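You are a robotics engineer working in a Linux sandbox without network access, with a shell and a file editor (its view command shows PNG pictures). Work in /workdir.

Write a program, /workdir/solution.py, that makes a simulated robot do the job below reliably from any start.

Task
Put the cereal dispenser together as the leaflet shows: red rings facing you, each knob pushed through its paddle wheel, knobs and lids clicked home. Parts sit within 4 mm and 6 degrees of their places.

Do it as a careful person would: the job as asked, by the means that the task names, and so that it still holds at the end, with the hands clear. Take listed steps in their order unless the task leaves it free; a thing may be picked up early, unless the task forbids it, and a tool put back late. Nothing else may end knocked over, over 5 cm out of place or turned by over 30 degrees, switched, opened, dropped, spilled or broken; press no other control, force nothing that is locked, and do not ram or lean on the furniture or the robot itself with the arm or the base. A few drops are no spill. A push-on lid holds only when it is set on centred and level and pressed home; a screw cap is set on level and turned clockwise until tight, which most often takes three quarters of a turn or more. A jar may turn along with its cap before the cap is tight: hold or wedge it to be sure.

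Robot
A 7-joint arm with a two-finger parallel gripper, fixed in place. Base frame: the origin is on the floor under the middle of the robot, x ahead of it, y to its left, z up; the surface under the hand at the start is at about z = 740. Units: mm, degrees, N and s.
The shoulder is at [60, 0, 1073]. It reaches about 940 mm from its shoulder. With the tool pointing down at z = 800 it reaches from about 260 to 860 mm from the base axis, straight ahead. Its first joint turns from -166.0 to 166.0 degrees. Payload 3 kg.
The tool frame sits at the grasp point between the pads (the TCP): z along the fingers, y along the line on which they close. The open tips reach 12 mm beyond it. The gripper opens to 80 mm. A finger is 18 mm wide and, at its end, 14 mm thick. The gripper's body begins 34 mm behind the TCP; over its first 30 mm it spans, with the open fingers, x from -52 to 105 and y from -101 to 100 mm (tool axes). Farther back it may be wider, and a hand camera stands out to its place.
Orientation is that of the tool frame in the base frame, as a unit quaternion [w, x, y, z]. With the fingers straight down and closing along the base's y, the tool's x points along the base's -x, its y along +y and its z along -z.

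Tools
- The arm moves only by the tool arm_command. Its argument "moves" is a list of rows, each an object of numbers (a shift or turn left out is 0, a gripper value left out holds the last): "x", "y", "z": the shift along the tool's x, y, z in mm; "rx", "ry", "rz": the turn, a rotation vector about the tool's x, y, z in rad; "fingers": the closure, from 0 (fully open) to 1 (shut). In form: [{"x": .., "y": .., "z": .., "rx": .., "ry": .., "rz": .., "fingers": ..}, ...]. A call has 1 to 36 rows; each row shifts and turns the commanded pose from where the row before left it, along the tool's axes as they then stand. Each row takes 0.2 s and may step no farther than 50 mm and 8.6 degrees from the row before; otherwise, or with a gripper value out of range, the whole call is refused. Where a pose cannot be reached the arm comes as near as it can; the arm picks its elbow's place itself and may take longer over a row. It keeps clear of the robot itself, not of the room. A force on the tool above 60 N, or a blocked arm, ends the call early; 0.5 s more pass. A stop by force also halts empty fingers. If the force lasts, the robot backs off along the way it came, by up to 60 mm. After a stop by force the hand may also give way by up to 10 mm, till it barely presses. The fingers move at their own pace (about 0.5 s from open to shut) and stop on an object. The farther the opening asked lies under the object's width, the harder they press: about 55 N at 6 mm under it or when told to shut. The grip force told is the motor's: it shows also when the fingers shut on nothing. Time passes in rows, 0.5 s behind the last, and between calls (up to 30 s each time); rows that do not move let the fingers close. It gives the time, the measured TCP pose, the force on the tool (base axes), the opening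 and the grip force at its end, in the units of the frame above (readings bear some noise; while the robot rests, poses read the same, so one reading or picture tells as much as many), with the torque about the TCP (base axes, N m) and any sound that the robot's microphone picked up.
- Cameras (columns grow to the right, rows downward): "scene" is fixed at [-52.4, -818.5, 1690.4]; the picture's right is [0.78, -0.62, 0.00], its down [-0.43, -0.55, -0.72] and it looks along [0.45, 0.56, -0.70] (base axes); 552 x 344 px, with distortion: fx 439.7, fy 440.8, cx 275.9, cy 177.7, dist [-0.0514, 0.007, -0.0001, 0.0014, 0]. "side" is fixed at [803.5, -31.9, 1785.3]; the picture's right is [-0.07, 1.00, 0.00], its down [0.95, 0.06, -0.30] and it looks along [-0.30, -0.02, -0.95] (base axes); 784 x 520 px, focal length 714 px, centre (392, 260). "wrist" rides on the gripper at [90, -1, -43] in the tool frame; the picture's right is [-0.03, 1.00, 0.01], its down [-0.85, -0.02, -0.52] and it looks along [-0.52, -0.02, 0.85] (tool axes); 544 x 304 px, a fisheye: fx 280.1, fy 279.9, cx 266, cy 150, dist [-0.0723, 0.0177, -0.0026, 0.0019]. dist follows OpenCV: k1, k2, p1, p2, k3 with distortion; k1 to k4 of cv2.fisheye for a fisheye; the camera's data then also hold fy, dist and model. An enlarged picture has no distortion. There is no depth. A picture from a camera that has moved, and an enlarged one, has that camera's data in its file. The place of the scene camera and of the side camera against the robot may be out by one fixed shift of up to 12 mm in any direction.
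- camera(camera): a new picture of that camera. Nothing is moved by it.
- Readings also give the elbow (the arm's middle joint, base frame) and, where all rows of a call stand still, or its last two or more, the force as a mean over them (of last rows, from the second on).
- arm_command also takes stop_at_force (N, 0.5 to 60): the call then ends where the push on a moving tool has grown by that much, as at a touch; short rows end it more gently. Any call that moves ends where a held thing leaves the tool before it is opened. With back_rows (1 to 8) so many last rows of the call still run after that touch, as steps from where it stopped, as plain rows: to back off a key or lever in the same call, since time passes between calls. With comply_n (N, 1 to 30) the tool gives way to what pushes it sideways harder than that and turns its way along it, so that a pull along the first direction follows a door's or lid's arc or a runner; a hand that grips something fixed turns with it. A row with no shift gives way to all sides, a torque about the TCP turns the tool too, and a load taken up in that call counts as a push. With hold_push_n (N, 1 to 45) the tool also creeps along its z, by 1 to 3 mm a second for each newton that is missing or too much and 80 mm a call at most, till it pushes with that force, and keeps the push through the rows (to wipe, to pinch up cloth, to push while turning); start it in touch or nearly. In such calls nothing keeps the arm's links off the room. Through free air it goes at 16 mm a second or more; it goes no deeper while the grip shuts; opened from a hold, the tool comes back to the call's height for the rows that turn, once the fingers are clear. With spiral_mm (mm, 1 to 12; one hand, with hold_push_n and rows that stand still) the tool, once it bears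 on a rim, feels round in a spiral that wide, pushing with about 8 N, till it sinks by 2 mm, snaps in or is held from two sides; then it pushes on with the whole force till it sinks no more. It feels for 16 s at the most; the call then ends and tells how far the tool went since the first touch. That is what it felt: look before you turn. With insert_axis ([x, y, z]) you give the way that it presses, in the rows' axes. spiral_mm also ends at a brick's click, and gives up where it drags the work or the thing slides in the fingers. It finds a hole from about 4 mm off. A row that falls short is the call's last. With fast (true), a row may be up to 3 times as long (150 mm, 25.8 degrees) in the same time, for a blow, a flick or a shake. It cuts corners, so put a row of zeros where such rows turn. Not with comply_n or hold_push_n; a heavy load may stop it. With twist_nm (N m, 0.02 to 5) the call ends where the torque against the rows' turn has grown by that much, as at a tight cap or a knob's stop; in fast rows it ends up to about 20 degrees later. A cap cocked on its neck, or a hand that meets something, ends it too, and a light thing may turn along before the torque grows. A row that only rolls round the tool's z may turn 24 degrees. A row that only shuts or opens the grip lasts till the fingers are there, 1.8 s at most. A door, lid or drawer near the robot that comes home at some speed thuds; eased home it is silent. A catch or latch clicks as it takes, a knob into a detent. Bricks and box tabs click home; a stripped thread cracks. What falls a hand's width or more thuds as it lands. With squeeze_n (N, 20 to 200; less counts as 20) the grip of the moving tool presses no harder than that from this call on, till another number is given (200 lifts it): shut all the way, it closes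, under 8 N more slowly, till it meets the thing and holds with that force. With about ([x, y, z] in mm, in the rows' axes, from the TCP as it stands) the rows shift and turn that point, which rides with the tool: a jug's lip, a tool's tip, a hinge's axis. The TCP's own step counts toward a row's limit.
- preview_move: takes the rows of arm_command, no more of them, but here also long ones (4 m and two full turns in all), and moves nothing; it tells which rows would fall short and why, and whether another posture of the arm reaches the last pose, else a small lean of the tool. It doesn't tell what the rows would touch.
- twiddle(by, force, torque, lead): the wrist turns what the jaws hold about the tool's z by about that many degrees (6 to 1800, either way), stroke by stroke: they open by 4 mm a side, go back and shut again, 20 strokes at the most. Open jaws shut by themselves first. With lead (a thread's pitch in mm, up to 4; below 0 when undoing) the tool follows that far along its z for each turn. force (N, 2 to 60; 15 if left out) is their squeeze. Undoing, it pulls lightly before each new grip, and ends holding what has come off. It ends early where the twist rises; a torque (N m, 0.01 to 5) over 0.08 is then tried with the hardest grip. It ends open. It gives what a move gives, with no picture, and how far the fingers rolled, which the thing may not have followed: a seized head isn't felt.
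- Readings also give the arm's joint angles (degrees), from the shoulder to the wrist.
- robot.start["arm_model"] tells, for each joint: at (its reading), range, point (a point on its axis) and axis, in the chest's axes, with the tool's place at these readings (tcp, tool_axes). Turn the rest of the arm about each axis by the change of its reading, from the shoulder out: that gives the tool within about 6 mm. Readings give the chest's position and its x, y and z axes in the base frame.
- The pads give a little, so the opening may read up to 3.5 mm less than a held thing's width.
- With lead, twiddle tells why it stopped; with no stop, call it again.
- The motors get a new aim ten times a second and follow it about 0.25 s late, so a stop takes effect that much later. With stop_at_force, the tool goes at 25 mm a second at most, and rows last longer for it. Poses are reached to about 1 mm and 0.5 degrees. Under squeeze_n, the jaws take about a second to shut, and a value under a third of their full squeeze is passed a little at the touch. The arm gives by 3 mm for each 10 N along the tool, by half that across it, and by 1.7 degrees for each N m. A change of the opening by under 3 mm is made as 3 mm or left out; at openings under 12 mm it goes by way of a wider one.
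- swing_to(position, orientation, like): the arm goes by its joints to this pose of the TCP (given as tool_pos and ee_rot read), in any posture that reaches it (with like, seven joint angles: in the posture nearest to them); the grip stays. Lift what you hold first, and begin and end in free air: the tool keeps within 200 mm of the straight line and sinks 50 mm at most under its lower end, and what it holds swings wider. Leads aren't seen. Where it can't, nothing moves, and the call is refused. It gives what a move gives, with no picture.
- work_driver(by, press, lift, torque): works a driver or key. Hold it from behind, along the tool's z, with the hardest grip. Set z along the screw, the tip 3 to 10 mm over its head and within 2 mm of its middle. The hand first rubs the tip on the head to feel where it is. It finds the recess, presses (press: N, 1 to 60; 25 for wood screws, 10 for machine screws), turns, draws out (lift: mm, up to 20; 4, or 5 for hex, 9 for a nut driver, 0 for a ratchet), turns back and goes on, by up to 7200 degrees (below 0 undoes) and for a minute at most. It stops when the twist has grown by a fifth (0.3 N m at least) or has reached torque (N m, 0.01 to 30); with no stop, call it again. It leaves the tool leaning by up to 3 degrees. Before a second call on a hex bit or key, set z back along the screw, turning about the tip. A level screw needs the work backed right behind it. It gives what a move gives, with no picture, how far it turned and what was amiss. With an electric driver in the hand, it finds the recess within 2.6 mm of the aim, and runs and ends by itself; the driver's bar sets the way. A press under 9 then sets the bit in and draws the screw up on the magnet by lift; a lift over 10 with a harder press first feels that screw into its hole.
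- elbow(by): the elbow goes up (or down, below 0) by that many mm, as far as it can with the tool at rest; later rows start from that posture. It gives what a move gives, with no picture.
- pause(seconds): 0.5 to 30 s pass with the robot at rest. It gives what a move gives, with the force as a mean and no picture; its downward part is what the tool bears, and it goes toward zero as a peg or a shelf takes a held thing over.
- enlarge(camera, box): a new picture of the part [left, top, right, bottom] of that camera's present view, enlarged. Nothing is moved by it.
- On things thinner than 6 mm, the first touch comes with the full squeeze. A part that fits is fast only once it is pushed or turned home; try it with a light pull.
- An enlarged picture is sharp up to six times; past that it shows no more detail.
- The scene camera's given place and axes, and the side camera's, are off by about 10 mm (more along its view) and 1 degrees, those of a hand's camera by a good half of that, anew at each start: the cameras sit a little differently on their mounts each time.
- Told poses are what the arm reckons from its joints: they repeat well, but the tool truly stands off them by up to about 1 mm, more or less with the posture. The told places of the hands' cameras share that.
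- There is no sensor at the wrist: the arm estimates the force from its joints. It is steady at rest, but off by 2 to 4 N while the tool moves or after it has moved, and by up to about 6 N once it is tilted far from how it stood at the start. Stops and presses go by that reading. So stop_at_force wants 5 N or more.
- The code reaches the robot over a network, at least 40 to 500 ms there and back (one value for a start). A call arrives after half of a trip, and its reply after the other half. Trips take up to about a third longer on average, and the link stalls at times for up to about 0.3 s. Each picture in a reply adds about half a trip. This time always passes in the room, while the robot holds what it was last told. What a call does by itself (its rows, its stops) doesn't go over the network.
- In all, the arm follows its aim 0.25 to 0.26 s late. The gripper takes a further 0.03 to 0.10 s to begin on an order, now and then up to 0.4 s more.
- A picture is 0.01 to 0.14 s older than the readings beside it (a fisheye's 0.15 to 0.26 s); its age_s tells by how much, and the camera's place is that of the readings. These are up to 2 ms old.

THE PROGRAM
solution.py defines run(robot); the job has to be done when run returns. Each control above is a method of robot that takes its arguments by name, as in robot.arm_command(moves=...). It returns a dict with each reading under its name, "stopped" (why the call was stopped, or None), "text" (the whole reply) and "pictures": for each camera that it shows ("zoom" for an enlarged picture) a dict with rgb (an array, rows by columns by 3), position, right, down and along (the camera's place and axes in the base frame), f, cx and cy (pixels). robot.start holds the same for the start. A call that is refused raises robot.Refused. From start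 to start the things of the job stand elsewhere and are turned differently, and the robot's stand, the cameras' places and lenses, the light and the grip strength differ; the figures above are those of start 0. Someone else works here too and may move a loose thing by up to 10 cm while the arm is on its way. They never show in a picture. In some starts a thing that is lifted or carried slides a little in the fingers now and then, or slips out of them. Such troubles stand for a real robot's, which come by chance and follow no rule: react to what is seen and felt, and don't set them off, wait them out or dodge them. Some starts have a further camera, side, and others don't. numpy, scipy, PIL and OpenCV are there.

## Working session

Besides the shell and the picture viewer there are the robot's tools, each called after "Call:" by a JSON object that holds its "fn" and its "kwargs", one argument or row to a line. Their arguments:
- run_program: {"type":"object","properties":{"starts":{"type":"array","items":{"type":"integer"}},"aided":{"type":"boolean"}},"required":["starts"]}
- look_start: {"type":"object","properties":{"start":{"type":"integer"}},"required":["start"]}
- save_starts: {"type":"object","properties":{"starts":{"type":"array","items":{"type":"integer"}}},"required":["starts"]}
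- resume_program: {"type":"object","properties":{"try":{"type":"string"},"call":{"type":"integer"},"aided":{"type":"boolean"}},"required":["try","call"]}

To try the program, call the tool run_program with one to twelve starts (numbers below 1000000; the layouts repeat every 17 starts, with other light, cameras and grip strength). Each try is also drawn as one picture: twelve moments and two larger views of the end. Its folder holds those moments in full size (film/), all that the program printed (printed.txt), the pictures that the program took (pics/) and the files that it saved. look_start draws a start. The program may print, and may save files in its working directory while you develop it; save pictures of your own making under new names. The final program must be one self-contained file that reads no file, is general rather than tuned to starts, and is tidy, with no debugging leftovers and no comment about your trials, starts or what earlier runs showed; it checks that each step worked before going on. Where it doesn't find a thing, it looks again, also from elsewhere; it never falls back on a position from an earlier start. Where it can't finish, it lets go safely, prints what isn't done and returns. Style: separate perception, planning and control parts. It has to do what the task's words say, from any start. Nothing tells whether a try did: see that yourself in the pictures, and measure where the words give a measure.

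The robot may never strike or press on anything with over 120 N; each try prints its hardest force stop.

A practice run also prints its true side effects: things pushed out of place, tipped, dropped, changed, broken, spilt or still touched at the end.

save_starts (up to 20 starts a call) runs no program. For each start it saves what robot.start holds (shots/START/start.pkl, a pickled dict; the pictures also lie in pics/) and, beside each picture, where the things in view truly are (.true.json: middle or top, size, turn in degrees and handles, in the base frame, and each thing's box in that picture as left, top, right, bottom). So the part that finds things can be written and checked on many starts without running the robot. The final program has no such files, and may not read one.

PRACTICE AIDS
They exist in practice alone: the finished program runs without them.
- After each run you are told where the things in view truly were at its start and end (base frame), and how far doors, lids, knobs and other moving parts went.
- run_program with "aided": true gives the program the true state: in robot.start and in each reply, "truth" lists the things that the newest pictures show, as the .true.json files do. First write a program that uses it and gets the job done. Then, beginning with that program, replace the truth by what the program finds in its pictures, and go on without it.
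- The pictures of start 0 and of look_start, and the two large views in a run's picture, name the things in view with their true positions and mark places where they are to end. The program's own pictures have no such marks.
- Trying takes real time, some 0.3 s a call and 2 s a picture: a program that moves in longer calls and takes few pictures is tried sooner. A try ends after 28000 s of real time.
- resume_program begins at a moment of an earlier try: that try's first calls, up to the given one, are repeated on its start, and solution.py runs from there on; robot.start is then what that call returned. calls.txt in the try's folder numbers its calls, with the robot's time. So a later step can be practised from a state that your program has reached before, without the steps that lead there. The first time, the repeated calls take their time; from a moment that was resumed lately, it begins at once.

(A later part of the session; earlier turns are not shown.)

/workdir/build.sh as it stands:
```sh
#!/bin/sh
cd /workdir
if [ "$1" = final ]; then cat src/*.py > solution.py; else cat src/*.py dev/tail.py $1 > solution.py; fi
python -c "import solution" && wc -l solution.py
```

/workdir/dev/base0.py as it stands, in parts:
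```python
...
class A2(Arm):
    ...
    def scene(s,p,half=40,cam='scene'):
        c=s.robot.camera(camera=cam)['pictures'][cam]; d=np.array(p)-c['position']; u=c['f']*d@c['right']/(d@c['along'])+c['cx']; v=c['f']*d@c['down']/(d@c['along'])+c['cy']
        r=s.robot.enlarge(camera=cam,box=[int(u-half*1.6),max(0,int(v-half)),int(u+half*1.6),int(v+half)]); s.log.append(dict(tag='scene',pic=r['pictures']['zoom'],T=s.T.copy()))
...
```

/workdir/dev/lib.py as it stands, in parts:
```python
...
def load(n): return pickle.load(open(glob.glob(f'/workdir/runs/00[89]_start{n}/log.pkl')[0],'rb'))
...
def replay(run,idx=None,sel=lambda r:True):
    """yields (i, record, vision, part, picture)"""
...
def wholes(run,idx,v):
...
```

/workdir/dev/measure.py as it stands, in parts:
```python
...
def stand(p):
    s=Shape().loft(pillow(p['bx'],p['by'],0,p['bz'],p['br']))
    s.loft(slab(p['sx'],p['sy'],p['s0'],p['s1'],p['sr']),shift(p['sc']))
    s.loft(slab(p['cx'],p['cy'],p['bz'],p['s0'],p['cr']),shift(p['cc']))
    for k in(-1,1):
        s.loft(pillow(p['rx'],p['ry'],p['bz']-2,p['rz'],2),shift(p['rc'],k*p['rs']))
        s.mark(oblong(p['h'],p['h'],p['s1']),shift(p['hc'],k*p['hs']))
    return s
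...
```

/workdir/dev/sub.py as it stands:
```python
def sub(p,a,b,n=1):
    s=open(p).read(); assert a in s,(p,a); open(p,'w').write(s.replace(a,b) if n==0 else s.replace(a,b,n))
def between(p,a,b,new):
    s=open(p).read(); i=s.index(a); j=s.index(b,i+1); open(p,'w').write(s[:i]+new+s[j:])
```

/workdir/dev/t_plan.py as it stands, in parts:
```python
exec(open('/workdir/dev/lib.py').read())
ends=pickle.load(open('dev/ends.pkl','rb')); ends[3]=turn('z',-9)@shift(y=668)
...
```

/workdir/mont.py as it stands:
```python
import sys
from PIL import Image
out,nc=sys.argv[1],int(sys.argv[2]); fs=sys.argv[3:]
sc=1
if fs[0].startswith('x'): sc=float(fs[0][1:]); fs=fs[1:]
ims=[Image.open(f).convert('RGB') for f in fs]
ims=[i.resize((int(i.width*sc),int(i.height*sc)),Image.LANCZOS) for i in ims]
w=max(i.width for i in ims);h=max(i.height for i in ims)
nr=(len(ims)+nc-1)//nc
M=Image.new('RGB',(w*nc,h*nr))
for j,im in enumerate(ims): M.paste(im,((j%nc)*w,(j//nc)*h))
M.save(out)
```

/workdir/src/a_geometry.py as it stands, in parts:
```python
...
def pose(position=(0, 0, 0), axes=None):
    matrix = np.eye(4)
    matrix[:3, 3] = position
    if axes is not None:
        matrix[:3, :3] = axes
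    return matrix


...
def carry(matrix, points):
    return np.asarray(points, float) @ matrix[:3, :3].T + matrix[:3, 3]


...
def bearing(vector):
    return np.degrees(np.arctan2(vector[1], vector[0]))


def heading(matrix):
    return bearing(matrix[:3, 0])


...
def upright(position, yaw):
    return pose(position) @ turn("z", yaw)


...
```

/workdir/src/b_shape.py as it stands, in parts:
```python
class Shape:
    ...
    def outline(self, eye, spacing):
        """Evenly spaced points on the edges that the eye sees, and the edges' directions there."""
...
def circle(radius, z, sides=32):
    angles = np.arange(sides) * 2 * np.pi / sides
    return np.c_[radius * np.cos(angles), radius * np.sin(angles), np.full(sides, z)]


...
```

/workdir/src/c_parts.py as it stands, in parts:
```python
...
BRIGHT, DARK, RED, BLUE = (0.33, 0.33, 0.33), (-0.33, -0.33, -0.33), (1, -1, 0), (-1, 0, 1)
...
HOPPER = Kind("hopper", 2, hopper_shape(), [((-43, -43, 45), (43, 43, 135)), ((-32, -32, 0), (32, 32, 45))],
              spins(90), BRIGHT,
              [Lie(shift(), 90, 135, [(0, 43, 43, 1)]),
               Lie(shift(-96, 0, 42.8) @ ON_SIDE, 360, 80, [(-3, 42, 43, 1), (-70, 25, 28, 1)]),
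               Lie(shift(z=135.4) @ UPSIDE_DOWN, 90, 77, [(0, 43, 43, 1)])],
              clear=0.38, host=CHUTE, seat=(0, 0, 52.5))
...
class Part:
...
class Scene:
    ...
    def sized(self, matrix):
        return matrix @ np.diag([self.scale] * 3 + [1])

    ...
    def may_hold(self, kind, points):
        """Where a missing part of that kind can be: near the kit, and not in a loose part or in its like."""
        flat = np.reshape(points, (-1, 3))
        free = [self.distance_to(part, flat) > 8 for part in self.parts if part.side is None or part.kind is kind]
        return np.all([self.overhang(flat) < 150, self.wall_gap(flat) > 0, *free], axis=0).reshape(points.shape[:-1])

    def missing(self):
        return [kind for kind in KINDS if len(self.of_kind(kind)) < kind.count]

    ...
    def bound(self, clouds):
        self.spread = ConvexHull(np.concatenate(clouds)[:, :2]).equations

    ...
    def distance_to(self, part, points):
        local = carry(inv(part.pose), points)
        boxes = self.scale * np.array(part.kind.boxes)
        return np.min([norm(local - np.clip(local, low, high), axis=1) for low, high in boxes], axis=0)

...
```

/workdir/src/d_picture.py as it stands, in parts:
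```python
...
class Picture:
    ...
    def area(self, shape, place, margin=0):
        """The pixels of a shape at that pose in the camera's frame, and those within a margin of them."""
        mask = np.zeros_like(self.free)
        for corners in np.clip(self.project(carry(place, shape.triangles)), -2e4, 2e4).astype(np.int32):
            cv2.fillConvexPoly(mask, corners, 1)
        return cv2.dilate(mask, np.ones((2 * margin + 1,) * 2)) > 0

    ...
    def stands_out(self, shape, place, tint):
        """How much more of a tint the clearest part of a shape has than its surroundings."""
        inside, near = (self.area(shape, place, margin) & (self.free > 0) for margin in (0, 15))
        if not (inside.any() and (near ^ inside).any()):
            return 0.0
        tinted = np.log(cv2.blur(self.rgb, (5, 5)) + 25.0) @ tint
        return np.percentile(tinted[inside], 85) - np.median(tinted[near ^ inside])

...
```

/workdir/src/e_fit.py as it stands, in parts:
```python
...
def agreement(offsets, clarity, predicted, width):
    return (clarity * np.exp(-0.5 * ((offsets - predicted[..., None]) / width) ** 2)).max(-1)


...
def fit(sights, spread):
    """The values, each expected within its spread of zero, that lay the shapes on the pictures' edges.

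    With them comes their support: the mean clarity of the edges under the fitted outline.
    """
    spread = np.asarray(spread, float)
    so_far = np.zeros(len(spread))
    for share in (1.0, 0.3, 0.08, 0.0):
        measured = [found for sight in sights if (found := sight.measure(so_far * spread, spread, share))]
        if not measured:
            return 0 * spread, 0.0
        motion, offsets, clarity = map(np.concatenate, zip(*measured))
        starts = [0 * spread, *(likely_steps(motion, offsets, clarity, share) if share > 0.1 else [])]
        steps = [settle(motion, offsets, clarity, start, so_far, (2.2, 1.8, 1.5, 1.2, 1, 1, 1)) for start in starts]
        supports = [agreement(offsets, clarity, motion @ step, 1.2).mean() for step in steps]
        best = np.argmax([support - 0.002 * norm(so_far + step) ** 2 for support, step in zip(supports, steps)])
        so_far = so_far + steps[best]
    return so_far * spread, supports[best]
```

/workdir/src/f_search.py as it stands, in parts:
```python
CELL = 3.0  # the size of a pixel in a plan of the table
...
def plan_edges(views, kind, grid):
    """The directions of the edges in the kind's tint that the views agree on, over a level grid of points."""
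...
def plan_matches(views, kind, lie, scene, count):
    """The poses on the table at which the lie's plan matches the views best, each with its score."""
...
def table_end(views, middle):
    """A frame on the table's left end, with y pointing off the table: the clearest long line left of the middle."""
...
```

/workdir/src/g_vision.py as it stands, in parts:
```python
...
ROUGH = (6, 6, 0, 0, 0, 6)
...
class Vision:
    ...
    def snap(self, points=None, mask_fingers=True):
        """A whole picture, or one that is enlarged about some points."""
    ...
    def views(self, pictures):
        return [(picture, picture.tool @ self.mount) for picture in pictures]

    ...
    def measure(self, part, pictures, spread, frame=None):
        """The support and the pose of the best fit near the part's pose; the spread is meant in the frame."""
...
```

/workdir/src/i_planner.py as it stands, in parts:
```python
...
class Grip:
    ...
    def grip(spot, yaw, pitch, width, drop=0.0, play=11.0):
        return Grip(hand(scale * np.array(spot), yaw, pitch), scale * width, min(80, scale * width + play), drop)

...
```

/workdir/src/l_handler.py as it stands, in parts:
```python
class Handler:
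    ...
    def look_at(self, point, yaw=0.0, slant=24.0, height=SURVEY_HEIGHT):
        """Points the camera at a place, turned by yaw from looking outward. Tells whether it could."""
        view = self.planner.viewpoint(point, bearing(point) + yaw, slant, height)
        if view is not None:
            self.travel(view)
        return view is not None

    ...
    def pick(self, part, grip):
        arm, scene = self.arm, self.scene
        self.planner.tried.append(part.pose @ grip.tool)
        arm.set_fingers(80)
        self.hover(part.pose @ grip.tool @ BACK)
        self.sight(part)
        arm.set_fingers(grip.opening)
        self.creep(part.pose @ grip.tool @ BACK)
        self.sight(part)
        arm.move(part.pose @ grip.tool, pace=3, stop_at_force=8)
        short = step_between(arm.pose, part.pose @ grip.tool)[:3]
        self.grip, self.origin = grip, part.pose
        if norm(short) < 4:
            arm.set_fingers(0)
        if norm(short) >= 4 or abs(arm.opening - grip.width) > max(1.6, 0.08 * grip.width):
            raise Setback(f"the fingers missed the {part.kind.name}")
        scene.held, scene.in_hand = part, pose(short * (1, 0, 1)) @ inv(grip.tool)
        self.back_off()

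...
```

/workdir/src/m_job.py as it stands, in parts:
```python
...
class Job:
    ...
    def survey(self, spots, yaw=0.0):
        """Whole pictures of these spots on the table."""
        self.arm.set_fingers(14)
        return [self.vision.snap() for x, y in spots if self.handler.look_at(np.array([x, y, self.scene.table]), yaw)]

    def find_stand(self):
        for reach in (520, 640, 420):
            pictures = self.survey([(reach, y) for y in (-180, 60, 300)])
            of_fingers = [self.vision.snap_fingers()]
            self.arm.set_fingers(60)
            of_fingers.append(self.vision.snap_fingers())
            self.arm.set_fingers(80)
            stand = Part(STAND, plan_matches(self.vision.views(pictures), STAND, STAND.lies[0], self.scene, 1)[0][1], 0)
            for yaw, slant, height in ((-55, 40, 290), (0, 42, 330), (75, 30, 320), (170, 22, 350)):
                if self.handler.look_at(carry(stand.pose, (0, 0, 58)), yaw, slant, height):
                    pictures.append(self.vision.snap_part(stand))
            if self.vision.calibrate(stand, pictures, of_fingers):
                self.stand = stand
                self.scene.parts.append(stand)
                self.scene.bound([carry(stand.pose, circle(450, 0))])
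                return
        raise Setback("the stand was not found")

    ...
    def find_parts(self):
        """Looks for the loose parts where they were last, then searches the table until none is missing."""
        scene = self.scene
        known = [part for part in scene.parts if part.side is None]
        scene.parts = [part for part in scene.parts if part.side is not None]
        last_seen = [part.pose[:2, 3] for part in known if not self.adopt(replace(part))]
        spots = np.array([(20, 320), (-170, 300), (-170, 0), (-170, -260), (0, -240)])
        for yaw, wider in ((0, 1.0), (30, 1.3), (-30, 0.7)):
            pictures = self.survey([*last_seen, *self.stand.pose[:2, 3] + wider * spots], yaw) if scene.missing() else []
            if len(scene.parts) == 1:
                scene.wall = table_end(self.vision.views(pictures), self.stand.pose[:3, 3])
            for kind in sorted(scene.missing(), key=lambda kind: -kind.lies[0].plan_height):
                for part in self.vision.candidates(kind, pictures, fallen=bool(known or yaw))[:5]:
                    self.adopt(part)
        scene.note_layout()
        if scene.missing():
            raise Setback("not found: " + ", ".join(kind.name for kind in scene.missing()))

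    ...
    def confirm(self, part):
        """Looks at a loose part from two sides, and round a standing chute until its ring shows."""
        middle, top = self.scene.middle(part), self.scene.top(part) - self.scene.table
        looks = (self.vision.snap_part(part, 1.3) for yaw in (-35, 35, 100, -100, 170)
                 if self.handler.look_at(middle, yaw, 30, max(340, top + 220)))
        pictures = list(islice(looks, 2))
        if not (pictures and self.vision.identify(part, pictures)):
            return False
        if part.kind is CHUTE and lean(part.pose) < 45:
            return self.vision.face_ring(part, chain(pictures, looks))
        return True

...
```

```bash
cd /workdir && cp -r src old/src_026 && cat > /tmp/e.py <<'E'
exec(open('dev/sub.py').read())
sub('src/e_fit.py','''    With them comes their support: the mean clarity of the edges under the fitted outline.
''','''    With them comes their support: the mean clarity of the edges under the fitted outline. It is less where the
    edges of one direction are missing, as they are for a part that was slid along its own side.
''')
sub('src/e_fit.py','''    return so_far * spread, supports[best]
''','''    agreed = agreement(offsets, clarity, motion @ steps[best], 1.2)
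    ways = (motion[:, :2] / spread[:2] @ circle(1, 0)[:, :2].T) ** 2
    return so_far * spread, min(supports[best], 1.5 * np.min(agreed @ ways / (ways.sum(0) + 1e-9)))
''')
sub('src/c_parts.py','''        free = [self.distance_to(part, flat) > 8 for part in self.parts if part.side is None or part.kind is kind]
''','''        free = [self.distance_to(part, flat) > 8 for part in self.parts
                if part.side is None or part.kind is kind and kind.count > 1]
''')
sub('src/l_handler.py','''        if norm(short) >= 4 or abs(arm.opening - grip.width) > max(1.6, 0.08 * grip.width):
''','''        least, most = max(grip.width / 2, 0.96 * grip.width - 3.5), 1.04 * grip.width + 1.6
        if norm(short) >= 4 or not least < arm.opening < most:
''')
sub('src/m_job.py','(-35, 35, 100, -100, 170)','(-55, 15, 100, -125, 170)')
sub('src/m_job.py','''    def find_stand(self):
''','''    def survey_along_wall(self):
        """Whole pictures from close to the wall, from where a pale part beside it shows against the table."""
        wall = self.scene.wall
        spots = carry(wall, [(inv(wall)[0, 3] + ahead, -150, 0) for ahead in (520, 700, 880)])
        return [self.vision.snap() for spot in spots if self.handler.look_at(spot, heading(wall) - bearing(spot))]

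    def find_stand(self):
''')
between('src/m_job.py','''            pictures = self.survey([*last_seen''','''            for kind in sorted(scene.missing()''','''            if not scene.missing():
                break
            pictures = self.survey([*last_seen, *self.stand.pose[:2, 3] + wider * spots], yaw)
            if len(scene.parts) == 1:
                scene.wall = table_end(self.vision.views(pictures), self.stand.pose[:3, 3])
            elif HOPPER in scene.missing():
                pictures += self.survey_along_wall()
''')
E
python /tmp/e.py && ./build.sh
```

```text
1776 solution.py
```

Call:
{"fn": "run_program", "kwargs": {
  "starts": [7,10,15,11,12,13]
}}

```text
start 7: the program ran to its end; ended at 814 s after 489 calls; force stops 0; side effects: none; picture: runs/027_start7/film.png
truly, at the start (base frame, mm): dispenser stand middle [736.0, 99.0, 804.0], turned -107.0 degrees; crumb tray middle [542.0, 179.0, 753.0], turned -98.0 degrees; chute middle [546.0, 341.0, 775.0], turned -88.0 degrees; paddle wheel middle [727.0, 382.0, 775.0], turned 58.0 degrees; clear hopper middle [894.0, 298.0, 815.0], turned 8.0 degrees; chute middle [584.0, 488.0, 775.0], turned -96.0 degrees; paddle wheel middle [681.0, 310.0, 775.0], turned 58.0 degrees; clear hopper middle [798.0, 494.0, 815.0], turned 159.0 degrees; wing knob middle [517.0, -5.0, 752.0], turned -117.0 degrees; square lid middle [757.0, -226.0, 761.0], turned 165.0 degrees; wing knob middle [501.0, -131.0, 752.0], turned -97.0 degrees; square lid middle [634.0, -158.0, 761.0], turned -89.0 degrees
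truly, at the end (base frame, mm): dispenser stand middle [736.0, 99.0, 804.0], turned -107.0 degrees; crumb tray middle [725.0, 102.0, 770.0], turned -107.0 degrees; chute middle [721.0, 42.0, 876.0], turned -107.0 degrees; paddle wheel middle [722.0, 41.0, 894.0], turned 73.0 degrees; clear hopper middle [721.0, 42.0, 972.0], turned -17.0 degrees; chute middle [757.0, 155.0, 876.0], turned -107.0 degrees; paddle wheel middle [757.0, 154.0, 894.0], turned 73.0 degrees; clear hopper middle [756.0, 154.0, 972.0], turned 72.0 degrees; wing knob middle [738.0, 160.0, 894.0], turned -107.0 degrees; square lid middle [721.0, 42.0, 1054.0], turned 162.0 degrees; wing knob middle [703.0, 47.0, 894.0], turned -107.0 degrees; square lid middle [756.0, 154.0, 1054.0], turned -108.0 degrees
The dispenser is put together.

start 10: the program ran to its end; ended at 772 s after 470 calls; force stops 0; side effects: none; picture: runs/027_start10/film.png
truly, at the start (base frame, mm): dispenser stand middle [672.0, 229.0, 803.0], turned -121.0 degrees; crumb tray middle [440.0, 263.0, 753.0], turned -64.0 degrees; chute middle [497.0, 478.0, 774.0], turned -92.0 degrees; paddle wheel middle [565.0, 563.0, 774.0], turned 136.0 degrees; clear hopper middle [436.0, 633.0, 813.0], turned -60.0 degrees; chute middle [364.0, 477.0, 774.0], turned -76.0 degrees; paddle wheel middle [624.0, 505.0, 774.0], turned -44.0 degrees; clear hopper middle [737.0, 494.0, 813.0], turned 84.0 degrees; wing knob middle [479.0, 70.0, 752.0], turned -94.0 degrees; square lid middle [746.0, -14.0, 761.0], turned -18.0 degrees; wing knob middle [582.0, -26.0, 752.0], turned -100.0 degrees; square lid middle [509.0, -116.0, 761.0], turned 160.0 degrees; thumb nut middle [555.0, -227.0, 752.0],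 turned -96.0 degrees; thumb nut middle [624.0, -244.0, 752.0], turned -66.0 degrees; axle keeper middle [521.0, -335.0, 760.0], turned -32.0 degrees; long roller middle [708.0, -249.0, 771.0], turned 88.0 degrees
truly, at the end (base frame, mm): dispenser stand middle [672.0, 229.0, 803.0], turned -121.0 degrees; crumb tray middle [440.0, 263.0, 753.0], turned -64.0 degrees; chute middle [497.0, 478.0, 774.0], turned -92.0 degrees; paddle wheel middle [565.0, 563.0, 774.0], turned 136.0 degrees; clear hopper middle [436.0, 633.0, 813.0], turned -60.0 degrees; chute middle [364.0, 477.0, 774.0], turned -76.0 degrees; paddle wheel middle [624.0, 505.0, 774.0], turned -44.0 degrees; clear hopper middle [737.0, 494.0, 813.0], turned 84.0 degrees; wing knob middle [479.0, 70.0, 752.0], turned -94.0 degrees; square lid middle [746.0, -14.0, 761.0], turned -18.0 degrees; wing knob middle [582.0, -26.0, 752.0], turned -100.0 degrees; square lid middle [509.0, -116.0, 761.0], turned 160.0 degrees
Setback: not found: hopper.
Setback: not found: hopper.
Not done: crumb tray, chute (right), chute (left), paddle wheel (right), paddle wheel (left), wing knob (left), wing knob (right), hopper (right), hopper (left), lid (left), lid (right).

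start 15: the program ran to its end; ended at 1121 s after 654 calls; force stops 0; side effects: none; picture: runs/027_start15/film.png
truly, at the start (base frame, mm): dispenser stand middle [521.0, 123.0, 803.0], turned 99.0 degrees; crumb tray middle [364.0, 135.0, 758.0], turned -85.0 degrees; chute middle [352.0, 370.0, 778.0], turned -66.0 degrees; paddle wheel middle [452.0, 414.0, 778.0], turned -101.0 degrees; clear hopper middle [559.0, 398.0, 812.0], turned -69.0 degrees; chute middle [343.0, 496.0, 778.0], turned -54.0 degrees; paddle wheel middle [437.0, 341.0, 778.0], turned 75.0 degrees; clear hopper middle [501.0, 535.0, 812.0], turned 89.0 degrees; wing knob middle [340.0, -6.0, 757.0], turned -71.0 degrees; square lid middle [545.0, -144.0, 765.0], turned -49.0 degrees; wing knob middle [393.0, -105.0, 757.0], turned -108.0 degrees; square lid middle [387.0, -227.0, 765.0], turned -130.0 degrees; thumb nut middle [438.0, -318.0, 758.0], turned -45.0 degrees; long roller middle [527.0, -362.0, 775.0], turned 125.0 degrees; leaflet middle [799.0, -68.0, 891.0], turned -88.0 degrees; thumb nut middle [390.0, -356.0, 758.0], turned -55.0 degrees
truly, at the end (base frame, mm): dispenser stand middle [522.0, 122.0, 803.0], turned -81.0 degrees; crumb tray middle [512.0, 121.0, 773.0], turned -81.0 degrees; chute middle [532.0, 70.0, 866.0], turned -81.0 degrees; paddle wheel middle [518.0, 174.0, 881.0], turned -81.0 degrees; clear hopper middle [517.0, 173.0, 950.0], turned -171.0 degrees; chute middle [517.0, 174.0, 866.0], turned -81.0 degrees; paddle wheel middle [533.0, 70.0, 881.0], turned -81.0 degrees; clear hopper middle [532.0, 71.0, 950.0], turned 9.0 degrees; wing knob middle [516.0, 68.0, 882.0], turned -81.0 degrees; square lid middle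 [517.0, 173.0, 1022.0], turned 9.0 degrees; wing knob middle [500.0, 171.0, 882.0], turned -81.0 degrees; square lid middle [532.0, 71.0, 1022.0], turned -81.0 degrees
Setback: the stand slipped out of the fingers.
Setback: the fingers missed the wing knob.
The dispenser is put together.

start 11: the program ran to its end; ended at 772 s after 479 calls; force stops 0; side effects: none; picture: runs/027_start11/film.png
truly, at the start (base frame, mm): dispenser stand middle [654.0, -87.0, 791.0], turned -86.0 degrees; crumb tray middle [463.0, -18.0, 742.0], turned -104.0 degrees; chute middle [443.0, 167.0, 763.0], turned -98.0 degrees; paddle wheel middle [601.0, 260.0, 763.0], turned 66.0 degrees; clear hopper middle [777.0, 115.0, 801.0], turned 108.0 degrees; chute middle [504.0, 295.0, 763.0], turned -111.0 degrees; paddle wheel middle [568.0, 187.0, 763.0], turned 66.0 degrees; clear hopper middle [713.0, 281.0, 801.0], turned -100.0 degrees; wing knob middle [410.0, -167.0, 741.0], turned -64.0 degrees; square lid middle [626.0, -339.0, 750.0], turned 95.0 degrees; wing knob middle [494.0, -295.0, 741.0], turned -96.0 degrees; square lid middle [468.0, -388.0, 750.0], turned 155.0 degrees
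truly, at the end (base frame, mm): dispenser stand middle [654.0, -87.0, 791.0], turned -86.0 degrees; crumb tray middle [643.0, -87.0, 758.0], turned -86.0 degrees; chute middle [661.0, -143.0, 859.0], turned -86.0 degrees; paddle wheel middle [652.0, -31.0, 876.0], turned 94.0 degrees; clear hopper middle [662.0, -143.0, 950.0], turned 94.0 degrees; chute middle [652.0, -31.0, 859.0], turned -86.0 degrees; paddle wheel middle [662.0, -143.0, 876.0], turned -86.0 degrees; clear hopper middle [651.0, -32.0, 950.0], turned -176.0 degrees; wing knob middle [633.0, -32.0, 876.0], turned -86.0 degrees; square lid middle [662.0, -143.0, 1028.0], turned -86.0 degrees; wing knob middle [643.0, -145.0, 876.0], turned -86.0 degrees; square lid middle [651.0, -32.0, 1028.0], turned -86.0 degrees
The dispenser is put together.

start 12: the program ran to its end; ended at 742 s after 446 calls; force stops 0; side effects: none; picture: runs/027_start12/film.png
truly, at the start (base frame, mm): dispenser stand middle [665.0, 16.0, 806.0], turned -83.0 degrees; crumb tray middle [488.0, 37.0, 759.0], turned -77.0 degrees; chute middle [409.0, 233.0, 779.0], turned -78.0 degrees; paddle wheel middle [515.0, 360.0, 779.0], turned -87.0 degrees; clear hopper middle [780.0, 223.0, 815.0], turned 30.0 degrees; chute middle [387.0, 397.0, 779.0], turned -97.0 degrees; paddle wheel middle [515.0, 282.0, 779.0], turned 90.0 degrees; clear hopper middle [694.0, 367.0, 815.0], turned 156.0 degrees; wing knob middle [446.0, -145.0, 758.0], turned -89.0 degrees; square lid middle [614.0, -189.0, 766.0], turned 47.0 degrees; wing knob middle [428.0, -233.0, 758.0], turned -102.0 degrees; square lid middle [422.0, -346.0, 766.0], turned 171.0 degrees
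truly, at the end (base frame, mm): dispenser stand middle [665.0, 16.0, 806.0], turned -83.0 degrees; crumb tray middle [654.0, 15.0, 774.0], turned -83.0 degrees; chute middle [674.0, -38.0, 871.0], turned -83.0 degrees; paddle wheel middle [675.0, -38.0, 887.0], turned 97.0 degrees; clear hopper middle [675.0, -38.0, 959.0], turned 7.0 degrees; chute middle [660.0, 71.0, 871.0], turned -83.0 degrees; paddle wheel middle [660.0, 71.0, 887.0], turned -83.0 degrees; clear hopper middle [660.0, 72.0, 959.0], turned 97.0 degrees; wing knob middle [643.0, 69.0, 888.0], turned -83.0 degrees; square lid middle [660.0, 72.0, 1034.0], turned 97.0 degrees; wing knob middle [657.0, -40.0, 888.0], turned -83.0 degrees; square lid middle [675.0, -38.0, 1034.0], turned -83.0 degrees
The dispenser is put together.

start 13: the program ran to its end; ended at 786 s after 525 calls; force stops 0; side effects: none; picture: runs/027_start13/film.png
truly, at the start (base frame, mm): dispenser stand middle [594.0, 79.0, 796.0], turned -95.0 degrees; crumb tray middle [415.0, 160.0, 746.0], turned -106.0 degrees; chute middle [381.0, 323.0, 768.0], turned -76.0 degrees; paddle wheel middle [546.0, 411.0, 768.0], turned 59.0 degrees; clear hopper middle [695.0, 354.0, 806.0], turned -107.0 degrees; chute middle [429.0, 454.0, 768.0], turned -70.0 degrees; paddle wheel middle [505.0, 342.0, 768.0], turned 59.0 degrees; clear hopper middle [695.0, 492.0, 806.0], turned -22.0 degrees; wing knob middle [428.0, -49.0, 745.0], turned -55.0 degrees; square lid middle [616.0, -175.0, 755.0], turned -155.0 degrees; wing knob middle [405.0, -146.0, 745.0], turned -82.0 degrees; square lid middle [420.0, -243.0, 755.0], turned 22.0 degrees; wheel rest middle [526.0, 376.0, 744.0], turned -121.0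 degrees
truly, at the end (base frame, mm): dispenser stand middle [594.0, 79.0, 796.0], turned -96.0 degrees; crumb tray middle [584.0, 81.0, 763.0], turned -95.0 degrees; chute middle [591.0, 23.0, 864.0], turned -96.0 degrees; paddle wheel middle [604.0, 136.0, 881.0], turned 84.0 degrees; clear hopper middle [695.0, 354.0, 806.0], turned -107.0 degrees; chute middle [603.0, 136.0, 864.0], turned -96.0 degrees; paddle wheel middle [591.0, 23.0, 881.0], turned 84.0 degrees; clear hopper middle [695.0, 492.0, 806.0], turned -22.0 degrees; wing knob middle [364.0, 21.0, 745.0], turned -55.0 degrees; square lid middle [616.0, -175.0, 755.0], turned -155.0 degrees; wing knob middle [585.0, 137.0, 881.0], turned -96.0 degrees; square lid middle [420.0, -243.0, 755.0], turned 22.0 degrees; thumb nut middle [415.0, -361.0, 746.0], turned -95.0 degrees; thumb nut middle [330.0, -395.0, 746.0], turned -40.0 degrees; wheel rest middle [525.0, 377.0, 744.0], turned -120.0 degrees; long roller middle [499.0, -426.0, 764.0], turned 93.0 degrees
Setback: the wing knob is not where it was.
Setback: the arm was stopped on its way.
Setback: the arm was stopped on its way.
Setback: the arm was stopped on its way.
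Setback: the arm was stopped on its way.
Setback: the arm was stopped on its way.
Setback: the arm was stopped on its way.
Not done: wing knob (right), hopper (right), hopper (left), lid (left), lid (right).
```

```bash
cd /workdir && grep -B6 '^!!' runs/027_start13/log.txt | cut -c1-200 | sed -n '8,24p'; echo; grep -B7 -A4 '^!!' runs/027_start15/log.txt | cut -c1-200; grep 'hopper sup' runs/027_start10/log.txt | cut -c1-100 | head -9
```

```text
  50 t63 travel/swing swing  [320.5, 72.9, 1010.2] F [0.4, -1.1, 0.6] w 13.7 
  51 t64 travel/swing swing  [326.6, -3.5, 1017.6] F [-1.4, -1.1, 0.3] w 13.7 
  52 t66 travel/swing swing  [311.8, -77.4, 1023.7] F [-0.5, -0.5, 0.3] w 13.7 
  53 t67 travel/swing swing  [277.1, -144.3, 1029.8] F [-1.1, -0.7, 0.4] w 13.7 
!! REFUSED swing_to {'position': array([ 226.5, -198.4, 1034.5]), 'orientation': array([-0. ,  0.8,  0.6,  0.1]), 'like': array([-54. , -51.1,  -0.6, 166.2,   6.9,  70. ,  51.9])} it found no way ther
--
  410 t628 install arm_c  [556.9, 140.6, 971.4] F [-1.1, 0.5, -0.6] w 80.0 
== wing knob -1
  411 t630 fetch/pick arm_c  [556.9, 140.6, 971.4] F [-1.1, 0.4, -0.6] w 80.0 
  412 t634 travel/swing swing  [405.4, -64.4, 895.4] F [0.3, 0.2, 0.9] w 80.0 
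  413 t637 hover/travel arm_c stop12 [405.8, -65.0, 835.2] F [-1.0, -0.1, 1.3] w 80.0 
    o83 wing knob sup 0.03 [-0.1 -0.5 -0.   0.   0.  -0.1] at [404.1 -66.7 746.3] 34.7
!! SETBACK pick/sight the wing knob is not where it was
--
  487 t751 pick/creep arm_c stop8 [342.2, 5.2, 793.1] F [0.4, -1.3, 1.1] w 53.0 
    o98 wing knob sup 0.69 [-0.  -0.1  0.   0.   0.   0.1] at [340.3   3.6 747.1] 35.2
  490 t756 fetch/pick arm_c stop8 [342.2, 4.9, 752.0] F [-0.4, -0.9, 1.8] w 53.0 

  124 t208 pick/back_off arm_c  [515.8, 121.7, 897.2] F [-1.7, -0.3, -12.1] w 69.6 
  125 t210 travel/swing swing  [407.3, 105.7, 912.4] F [-1.9, -0.3, -11.7] w 69.6 
  126 t215 travel/swing swing  [418.4, 107.6, 912.2] F [-1.1, 0.3, -10.6] w 69.6 
  127 t217 travel/swing swing  [527.9, 123.7, 912.5] F [-2.5, -1.0, 1.2] w 69.6 
    o24 stand* sup 0.19 [-0.5  0.4 -1.7 -1.1 -0.3  0.2] at [523.1 125.6 811.9] 8.4
    o25 stand* sup 0.26 [-1.5  0.1 -6.   0.   0.6 -0.5] at [522.7 123.2 816.2] 9.1
  130 t220 put_down/creep arm_c stop8 [527.2, 124.0, 910.5] F [-2.1, -1.4, 3.2] w 0.0 stopped in row 1: the held thing left the tool; the commanded pose is now t
!! SETBACK creep/check_hold the stand slipped out of the fingers
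  131 t221 empty_hand arm_c  [527.2, 124.0, 910.5] F [-2.2, -1.5, 3.5] w 79.8 
  132 t222 empty_hand/back_off arm_c  [527.1, 123.9, 950.4] F [-2.0, -1.6, 0.2] w 79.8 
  133 t224 empty_hand arm_c  [526.4, 123.6, 1010.5] F [-1.5, -0.1, -0.3] w 79.8 
  134 t225 take_stock/find_stand_again arm_c  [526.5, 123.6, 1010.4] F [-1.6, -0.1, -0.2] w 79.8 
--
  419 t707 hover/travel arm_c stop12 [351.8, -4.1, 847.9] F [-0.5, -0.3, 0.4] w 79.6 
    o98 wing knob sup 0.63 [ 0.6  1.  -0.6  0.   0.   0. ] at [315.5 -14.9 757.4] 19.0
  422 t710 fetch/pick arm_c  [351.7, -4.0, 848.0] F [-0.6, -0.2, 0.3] w 18.4 
  423 t713 pick/creep arm_c stop8 [351.3, -2.4, 802.0] F [-1.4, 0.3, 0.5] w 18.4 
    o99 wing knob sup 0.69 [-0.5  0.4  0.8  0.   0.  -0. ] at [315.  -14.7 758.3] 18.9
  426 t718 fetch/pick arm_c stop8 [342.0, -6.0, 764.4] F [0.0, 0.3, 0.3] w 18.4 
  427 t719 fetch/pick arm_c  [342.0, -5.9, 764.5] F [-0.1, 0.1, 1.1] w 9.6 
!! SETBACK fetch/pick the fingers missed the wing knob
  428 t721 empty_hand arm_c  [342.0, -5.9, 764.5] F [0.0, 0.2, 0.6] w 18.6 
  429 t722 empty_hand/back_off arm_c  [351.5, -2.4, 802.6] F [-0.8, 1.8, -0.5] w 18.6 
  430 t726 empty_hand arm_c  [351.8, -2.3, 1010.5] F [-0.3, 0.5, -0.4] w 18.6 
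  431 t727 take_stock/find_stand_again arm_c  [351.9, -2.4, 1010.3] F [-0.2, 0.5, -0.4] w 79.6 
    o1 hopper sup 0.51 [ 0. -0.  0.  0.  0.  0.] at [736.  492.9 743.2] -6.0
    o3 hopper sup 0.33 [-0.  0.  0.  0.  0.  0.] at [ 301.7 -195.9  744.5] 10.4
    o5 hopper sup 0.32 [ 0.  0.  0. -0.  0.  0.] at [ 375.7 -207.8  786.1] 100.7
    o7 hopper sup 0.14 [0. 0. 0. 0. 0. 0.] at [763.  112.2 744.1] 57.3
    o9 hopper sup 0.19 [-0. -0.  0.  0.  0.  0.] at [ 479.2 -205.6  743.1] 9.7
    o29 hopper sup 0.24 [-0. -0.  0.  0.  0.  0.] at [ 495.2 -103.1  743.9] 71.3
    o31 hopper sup 0.17 [-0.  0.  0. -0.  0. -0.] at [ 615.4 -294.9  883.9] -80.4
    o33 hopper sup 0.27 [ 0.  0.  0.  0.  0. -0.] at [301.5 137.6 788.3] -79.3
    o35 hopper sup 0.26 [-0. -0.  0.  0.  0. -0.] at [ 493.6 -101.4  744.3] 69.6
```

```bash
cd /workdir && grep -B3 'SETBACK.*stopped' runs/027_start13/log.txt | cut -c1-220 | head -10; grep -c REFUSED runs/027*/log.txt; grep REFUSED runs/027_start13/log.txt | sed 's/.*like/like/' | cut -c1-330| head -4; grep -n 'survey_along\|travel/swing' runs/027_start10/log.txt | sed -n '41,52p' | cut -c1-90; ls runs/027_start10/pics/*wrist.png | sed -n '10,19p' | xargs -n1 basename | tr '\n' ' '
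```

```text
  491 t758 fetch/pick arm_c  [342.2, 5.0, 752.1] F [-0.5, -0.9, 1.9] w 41.7 
  492 t759 pick/back_off arm_c  [342.0, 4.9, 782.6] F [-0.2, -0.5, -0.9] w 41.7 out of reach, approached as far as the arm can: row 3 (row 3: the arm would
  493 t760 bring/travel arm_c  [342.1, 4.9, 782.5] F [-0.3, -0.5, -0.9] w 41.7 out of reach, approached as far as the arm can: row 1 (row 1: the arm would
!! SETBACK bring/travel the arm was stopped on its way
  494 t761 empty_hand/back_off arm_c  [342.1, 4.9, 782.5] F [-0.3, -0.5, -0.8] w 41.7 out of reach, approached as far as the arm can: row 1 (row 1: the arm would
!! SETBACK empty_hand/back_off the arm was stopped on its way
--
  500 t773 put_down/release arm_c  [342.2, 4.9, 752.2] F [-1.7, -0.7, 0.8] w 53.0 
  501 t774 put_down/back_off arm_c  [342.0, 4.7, 781.8] F [0.0, -0.3, 0.6] w 53.0 out of reach, approached as far as the arm can: row 3 (row 3: the arm would
  502 t775 empty_hand arm_c  [342.1, 4.8, 781.7] F [0.0, -0.3, 0.6] w 53.0 out of reach, approached as far as the arm can: row 1 (row 1: the arm would
runs/027_start10/log.txt:5
runs/027_start11/log.txt:0
runs/027_start12/log.txt:0
runs/027_start13/log.txt:12
runs/027_start15/log.txt:0
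runs/027_start7/log.txt:0
like': array([-54. , -51.1,  -0.6, 166.2,   6.9,  70. ,  51.9])} it found no way there; nothing moved from [31.1, -15.7, 1.0, 145.5, 0.0, 90.5, -0.8]
like': array([-54. , -51.1,  -0.6, 166.2,   6.9,  70. ,  51.9])} it found no way there; nothing moved from [-36.7, -44.2, -0.7, 162.2, 5.3, 74.0, 41.7]
like': array([ -38. ,    4.2,   34.9,  167.1,  -14.7,    9.8, -204. ])} it found no way there; nothing moved from [119.8, -14.2, -138.2, 166.6, -74.3, 10.0, -160.5]
like': array([ 102.3,  -12.2, -119. ,  166.7,  -67.7,   10. , -165.3])} it found no way there; nothing moved from [119.8, -14.2, -138.2, 166.6, -74.3, 10.0, -160.5]
73:  116 t183 travel/swing swing  [647.4, -57.3, 1027.7] F [1.0, 1.8, 0.1] w 13.7 
76:  119 t188 travel/swing swing  [450.2, -26.9, 1027.5] F [1.9, 1.6, 0.0] w 13.7 
77:  122 t192 travel/swing swing  [404.1, -139.0, 1027.6] F [2.5, 2.0, 0.5] w 13.7 
80:  125 t200 travel/swing swing  [377.5, 134.1, 1027.6] F [1.3, 0.6, 0.1] w 13.7 
81:  128 t204 travel/swing swing  [374.3, 10.0, 1027.9] F [0.3, 2.2, -0.3] w 13.7 
84:  131 t210 travel/swing swing  [493.6, 54.5, 1027.6] F [-0.3, -0.3, -0.2] w 13.7 
85:  134 t214 travel/swing swing  [467.2, -66.7, 1027.4] F [0.8, 1.9, -0.2] w 13.7 
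89:  138 t221 travel/swing swing  [623.7, 464.5, 1104.4] F [0.9, 0.5, 0.0] w 13.7 
90:  141 t224 travel/swing swing  [459.2, 514.0, 1088.9] F [0.3, 0.5, 0.1] w 13.7 
91:  144 t228 travel/swing swing  [410.7, 130.3, 1088.8] F [1.0, 1.7, 0.4] w 13.7 
92:  147 t232 travel/swing swing  [356.2, -158.7, 1088.9] F [0.9, 2.1, 1.8] w 13.7 
93:  150 t236 travel/swing swing  [583.9, -141.9, 1088.6] F [-1.0, 0.1, 1.0] w 13.7 
173_wrist.png 176_wrist.png 179_wrist.png 182_wrist.png 186_wrist.png 190_wrist.png 196_wrist.png 200_wrist.png 231_wrist.png 234_wrist.png 
```

```bash
cd /workdir && grep -n '^492\b\|^ *492' runs/027_start13/calls.txt | cut -c1-400; grep -n -A1 REFUSED runs/027_start13/log.txt | sed "s/'orientation.*like//" | cut -c1-200| sed -n '7,14p'; R=runs/027_start10/pics; python mont.py v/a.png 2 x1 $R/190_wrist.png $R/196_wrist.png $R/200_wrist.png $R/173_wrist.png; python - <<'E'
import pickle
s=pickle.load(open('/workdir/shots/0/start.pkl','rb')); print(s['arm_model'])
E
```

```text
492:492 758.9 s arm_command
363:!! REFUSED swing_to {'position': array([391.9,   5.5, 811.5]), ': array([ -38. ,    4.2,   34.9,  167.1,  -14.7,    9.8, -204. ])} it found no way there; nothing moved from [119.8, -14.2, -138.2, 
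364:!! REFUSED swing_to {'position': array([368.9,   6.1, 807.3]), ': array([ 102.3,  -12.2, -119. ,  166.7,  -67.7,   10. , -165.3])} it found no way there; nothing moved from [119.8, -14.2, -138.2, 
365:!! REFUSED swing_to {'position': array([389.7,   1.9, 828.7]), ': array([  84.7,  -10.1,  -99.7,  166.7,  -61. ,    9.9, -170.2])} it found no way there; nothing moved from [119.8, -14.2, -138.2, 
366:!! REFUSED swing_to {'position': array([403.3,  -4.8, 843.6]), ': array([  67.2,   -8.1,  -80.5,  166.8,  -54.4,    9.9, -175. ])} it found no way there; nothing moved from [119.8, -14.2, -138.2, 
367:!! REFUSED swing_to {'position': array([410.3, -11.5, 850.3]), ': array([  49.6,   -6. ,  -61.3,  166.8,  -47.8,    9.9, -179.8])} it found no way there; nothing moved from [119.8, -14.2, -138.2, 
368:!! REFUSED swing_to {'position': array([411.8, -16.4, 848.9]), ': array([  32.1,   -4. ,  -42. ,  166.9,  -41.2,    9.9, -184.7])} it found no way there; nothing moved from [119.8, -14.2, -138.2, 
369:!! REFUSED swing_to {'position': array([408.8, -18. , 841. ]), ': array([  14.6,   -1.9,  -22.8,  166.9,  -34.5,    9.8, -189.5])} it found no way there; nothing moved from [119.8, -14.2, -138.2, 
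370:!! REFUSED swing_to {'position': array([402.9, -15.1, 829.8]), ': array([  -3. ,    0.1,   -3.6,  167. ,  -27.9,    9.8, -194.3])} it found no way there; nothing moved from [119.8, -14.2, -138.2, 
{'at': [13.69, -16.99, 0.31, 145.48, 0.05, 51.46, 13.83], 'range': [[-164.0, 164.0], [-99.0, 99.0], [-164.0, 164.0], [6.0, 174.0], [-164.0, 164.0], [-33.0, 179.0], [-209.0, 119.0]], 'point': [[60.0, 0.0, 0.0], [60.0, 0.0, 0.0], [-29.7, -21.8, 302.2], [46.9, -2.7, 326.3], [388.4, 82.0, 151.9], [388.4, 82.0, 151.9], [473.9, 103.1, 45.0]], 'axis': [[0.0, 0.0, 1.0], [-0.2366, 0.9716, 0.0], [-0.2838, -0.0691, 0.9564], [-0.2416, 0.9704, -0.0016], [0.7598, 0.1881, -0.6224], [-0.241, 0.9705, -0.0009], [0.001, -0.0007, -1.0]], 'slides': [False, False, False, False, False, False, False], 'tcp': [474.0, 103.1, -55.0], 'tool_axes': [[-1.0, -0.0021, -0.001], [-0.0021, 1.0, -0.0007], [0.001, -0.0007, -1.0]]}
```

View /workdir/v/a.png

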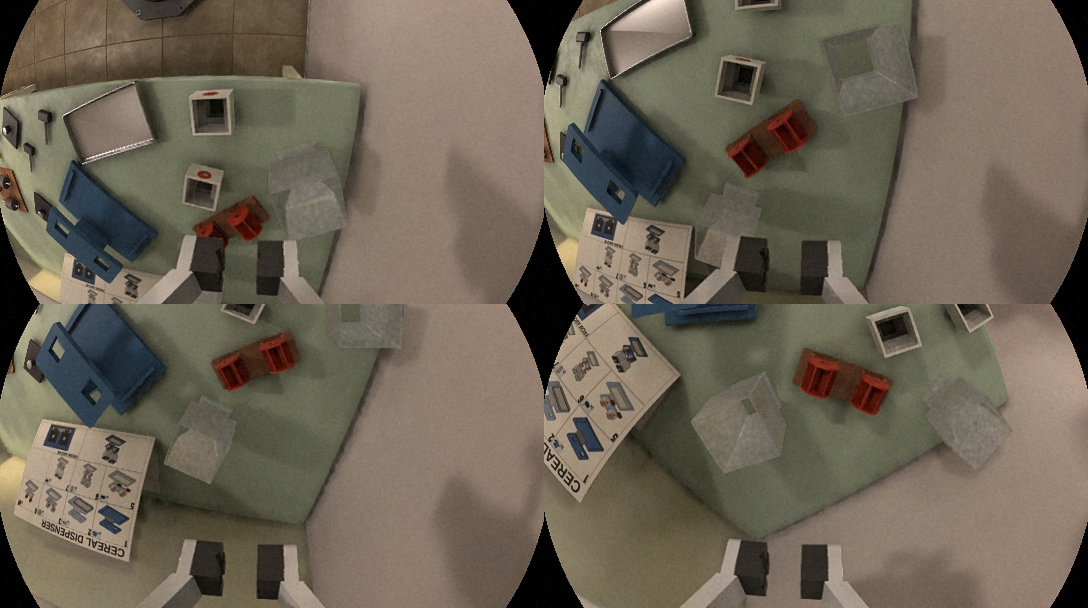

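```bash
cd /workdir && cat > /tmp/t1.py <<'E'
exec(open('dev/lib.py').read())
run='027_start10'
i,r,v,part,p=next(replay(run,[29])); sc=v.scene
sc.parts.pop(); st=sc.parts[0]
sc.bound([carry(st.pose,circle(450,0))])
pics=wholes(run,[173,176,179,182,186,190,196,200],v)
sc.wall=table_end(v.views(pics),st.pose[:3,3])
for P in pics: print((P.tool@v.mount)[:3,3],round(P.stands_out(HOPPER.shape,sc.sized(inv(P.tool@v.mount)@upright((435,632,sc.table),30)),BRIGHT),2))
for s,pl in plan_matches(v.views(pics),HOPPER,HOPPER.lies[0],sc,8):
    print(round(s,2),pl[:2,3],round(v.measure(Part(HOPPER,pl),pics,ROUGH)[0],2))
print(v.measure(Part(HOPPER,upright((436,633,sc.table),30)),pics,ROUGH)[0])
xs, ys = np.arange(120, 1080, CELL), np.arange(-660, 840, CELL)
grid = np.stack(np.meshgrid(xs, ys, sc.table + sc.scale * 135), -1)[:, :, 0]
e=plan_edges(v.views(pics),HOPPER,grid); im=np.dstack([e*160+128,sc.may_hold(HOPPER,grid)*60+98]).clip(0,255).astype(np.uint8)
cv2.imwrite('v/a.png',cv2.resize(im.transpose(1,0,2),None,fx=2,fy=2))
E
python /tmp/t1.py
```

```text
[ 573.32  389.33 1153.68] 0.06
[ 443.14  435.07 1153.48] 0.03
[ 360.48   68.67 1154.09] 0.1
[ 278.41 -173.02 1153.99] 0.04
[ 507.1  -165.06 1153.88] 0.17
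[ 244.44  532.8  1154.08] 0.17
[ 420.24  566.7  1153.97] 0.08
[ 466.53  506.35 1213.66] 0.09
0.42 [258. -27.] 0.25
0.41 [ 777. -339.] 0.19
0.39 [ 585. -156.] 0.18
0.37 [ 435. -213.] 0.16
0.35 [249.  78.] 0.19
0.35 [ 399. -204.] 0.21
0.35 [ 456. -330.] 0.14
0.35 [ 594. -117.] 0.11
0.3860232706213249
```

View /workdir/v/a.png

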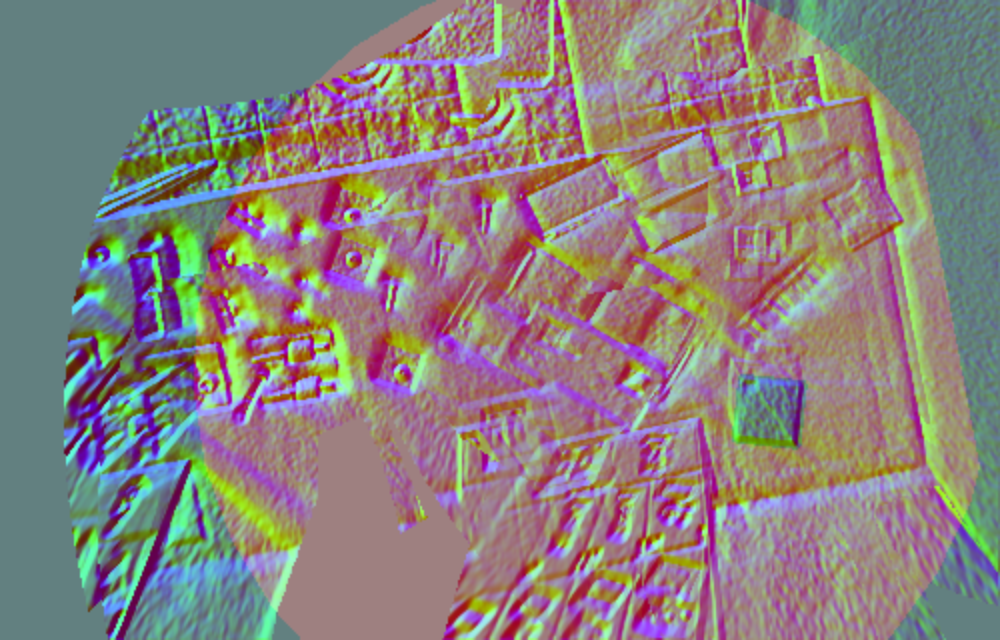

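```bash
cd /workdir && cat > /tmp/t3.py <<'E'
exec(open('dev/lib.py').read())
seen=set()
for run in sorted(glob.glob('runs/02[1-7]*'))[::-1]:
    run=run[5:]
    if run[4:] in seen: continue
    seen.add(run[4:]); out=[]
    for i,r,v,part,p in replay(run,sel=lambda r:r['kind']=='hopper' and 'confirm' in r['where'] and r['sup']>0.45):
        pl=v.scene.sized(inv(p.tool@v.mount)@r['found'])
        a=p.area(HOPPER.shape,pl)&(p.free>0); n=p.area(HOPPER.shape,pl,15)&(p.free>0)&~a
        L=np.log(cv2.blur(p.rgb,(5,5))+25.)
        out.append(np.median(L[a],0)-np.median(L[n],0)); tb=np.median(p.rgb[n],0)
    if out: print(run,tb,*out[:4])
E
python /tmp/t3.py; ls -d runs/00[89]* | wc -l; ls dev; python - <<'E'
import pickle,glob
d=pickle.load(open(glob.glob('/workdir/runs/00[89]_start10/log.pkl')[0],'rb')); print(type(d), list(d.keys()) if isinstance(d,dict) else len(d))
E
```

```text
027_start7 [ 98. 101.  84.] [0.35 0.33 0.43] [0.29 0.25 0.35] [0.19 0.15 0.24] [0.19 0.17 0.23]
027_start15 [83. 89. 74.] [0.22 0.19 0.29] [0.29 0.25 0.35] [0.29 0.25 0.36] [0.31 0.28 0.38]
027_start13 [91. 99. 77.] [0.17 0.15 0.3 ] [0.17 0.14 0.28] [0.16 0.15 0.29] [0.13 0.1  0.25]
027_start12 [77. 85. 72.] [0.15 0.14 0.23] [0.35 0.33 0.45] [0.23 0.23 0.33] [0.26 0.26 0.36]
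027_start11 [76. 84. 71.] [0.29 0.27 0.39] [0.24 0.23 0.37] [0.11 0.1  0.17] [0.32 0.3  0.44]
027_start10 [86. 88. 73.] [0.19 0.16 0.23] [0.2  0.15 0.21] [0.19 0.16 0.22] [0.19 0.15 0.22]
026_start5 [86. 95. 84.] [0.25 0.2  0.32] [0.24 0.2  0.33] [0.2  0.15 0.26] [0.22 0.18 0.31]
025_start9 [77. 88. 83.] [0.32 0.31 0.38] [0.34 0.32 0.41] [0.28 0.26 0.34] [0.38 0.36 0.44]
025_start4 [80. 93. 78.] [0.43 0.39 0.52] [0.27 0.29 0.36] [0.32 0.31 0.4 ] [0.4  0.38 0.5 ]
025_start0 [90. 97. 85.] [0.31 0.29 0.36] [0.33 0.32 0.4 ] [0.32 0.3  0.39] [0.3  0.29 0.37]
024_start2 [73. 79. 63.] [0.26 0.24 0.37] [0.31 0.31 0.44] [0.31 0.3  0.42] [0.24 0.24 0.38]
023_start6 [70. 72. 63.] [0.35 0.31 0.38] [0.45 0.42 0.47]
023_start3 [75. 83. 71.] [0.25 0.24 0.35] [0.15 0.17 0.24] [0.25 0.24 0.34] [0.14 0.16 0.24]
021_start8 [84. 91. 72.] [0.29 0.29 0.4 ] [0.18 0.18 0.29]
021_start1 [55. 58. 49.] [0.3  0.26 0.34] [0.62 0.58 0.64]
17
b_shape_measure.py
base0.py
cal.pkl
dump.py
ends.pkl
ids.sh
lib.py
measure.py
ov.sh
sift_ba.py
sub.py
sum.sh
t_cal.py
t_col.py
t_det.py
t_end.py
t_plan.py
t_survey.py
t_tip.py
t_wall.py
tail.py
x_drop.py
x_knob.py
x_wedge.py
<class 'dict'> ['log', 'truth', 'whole']
```

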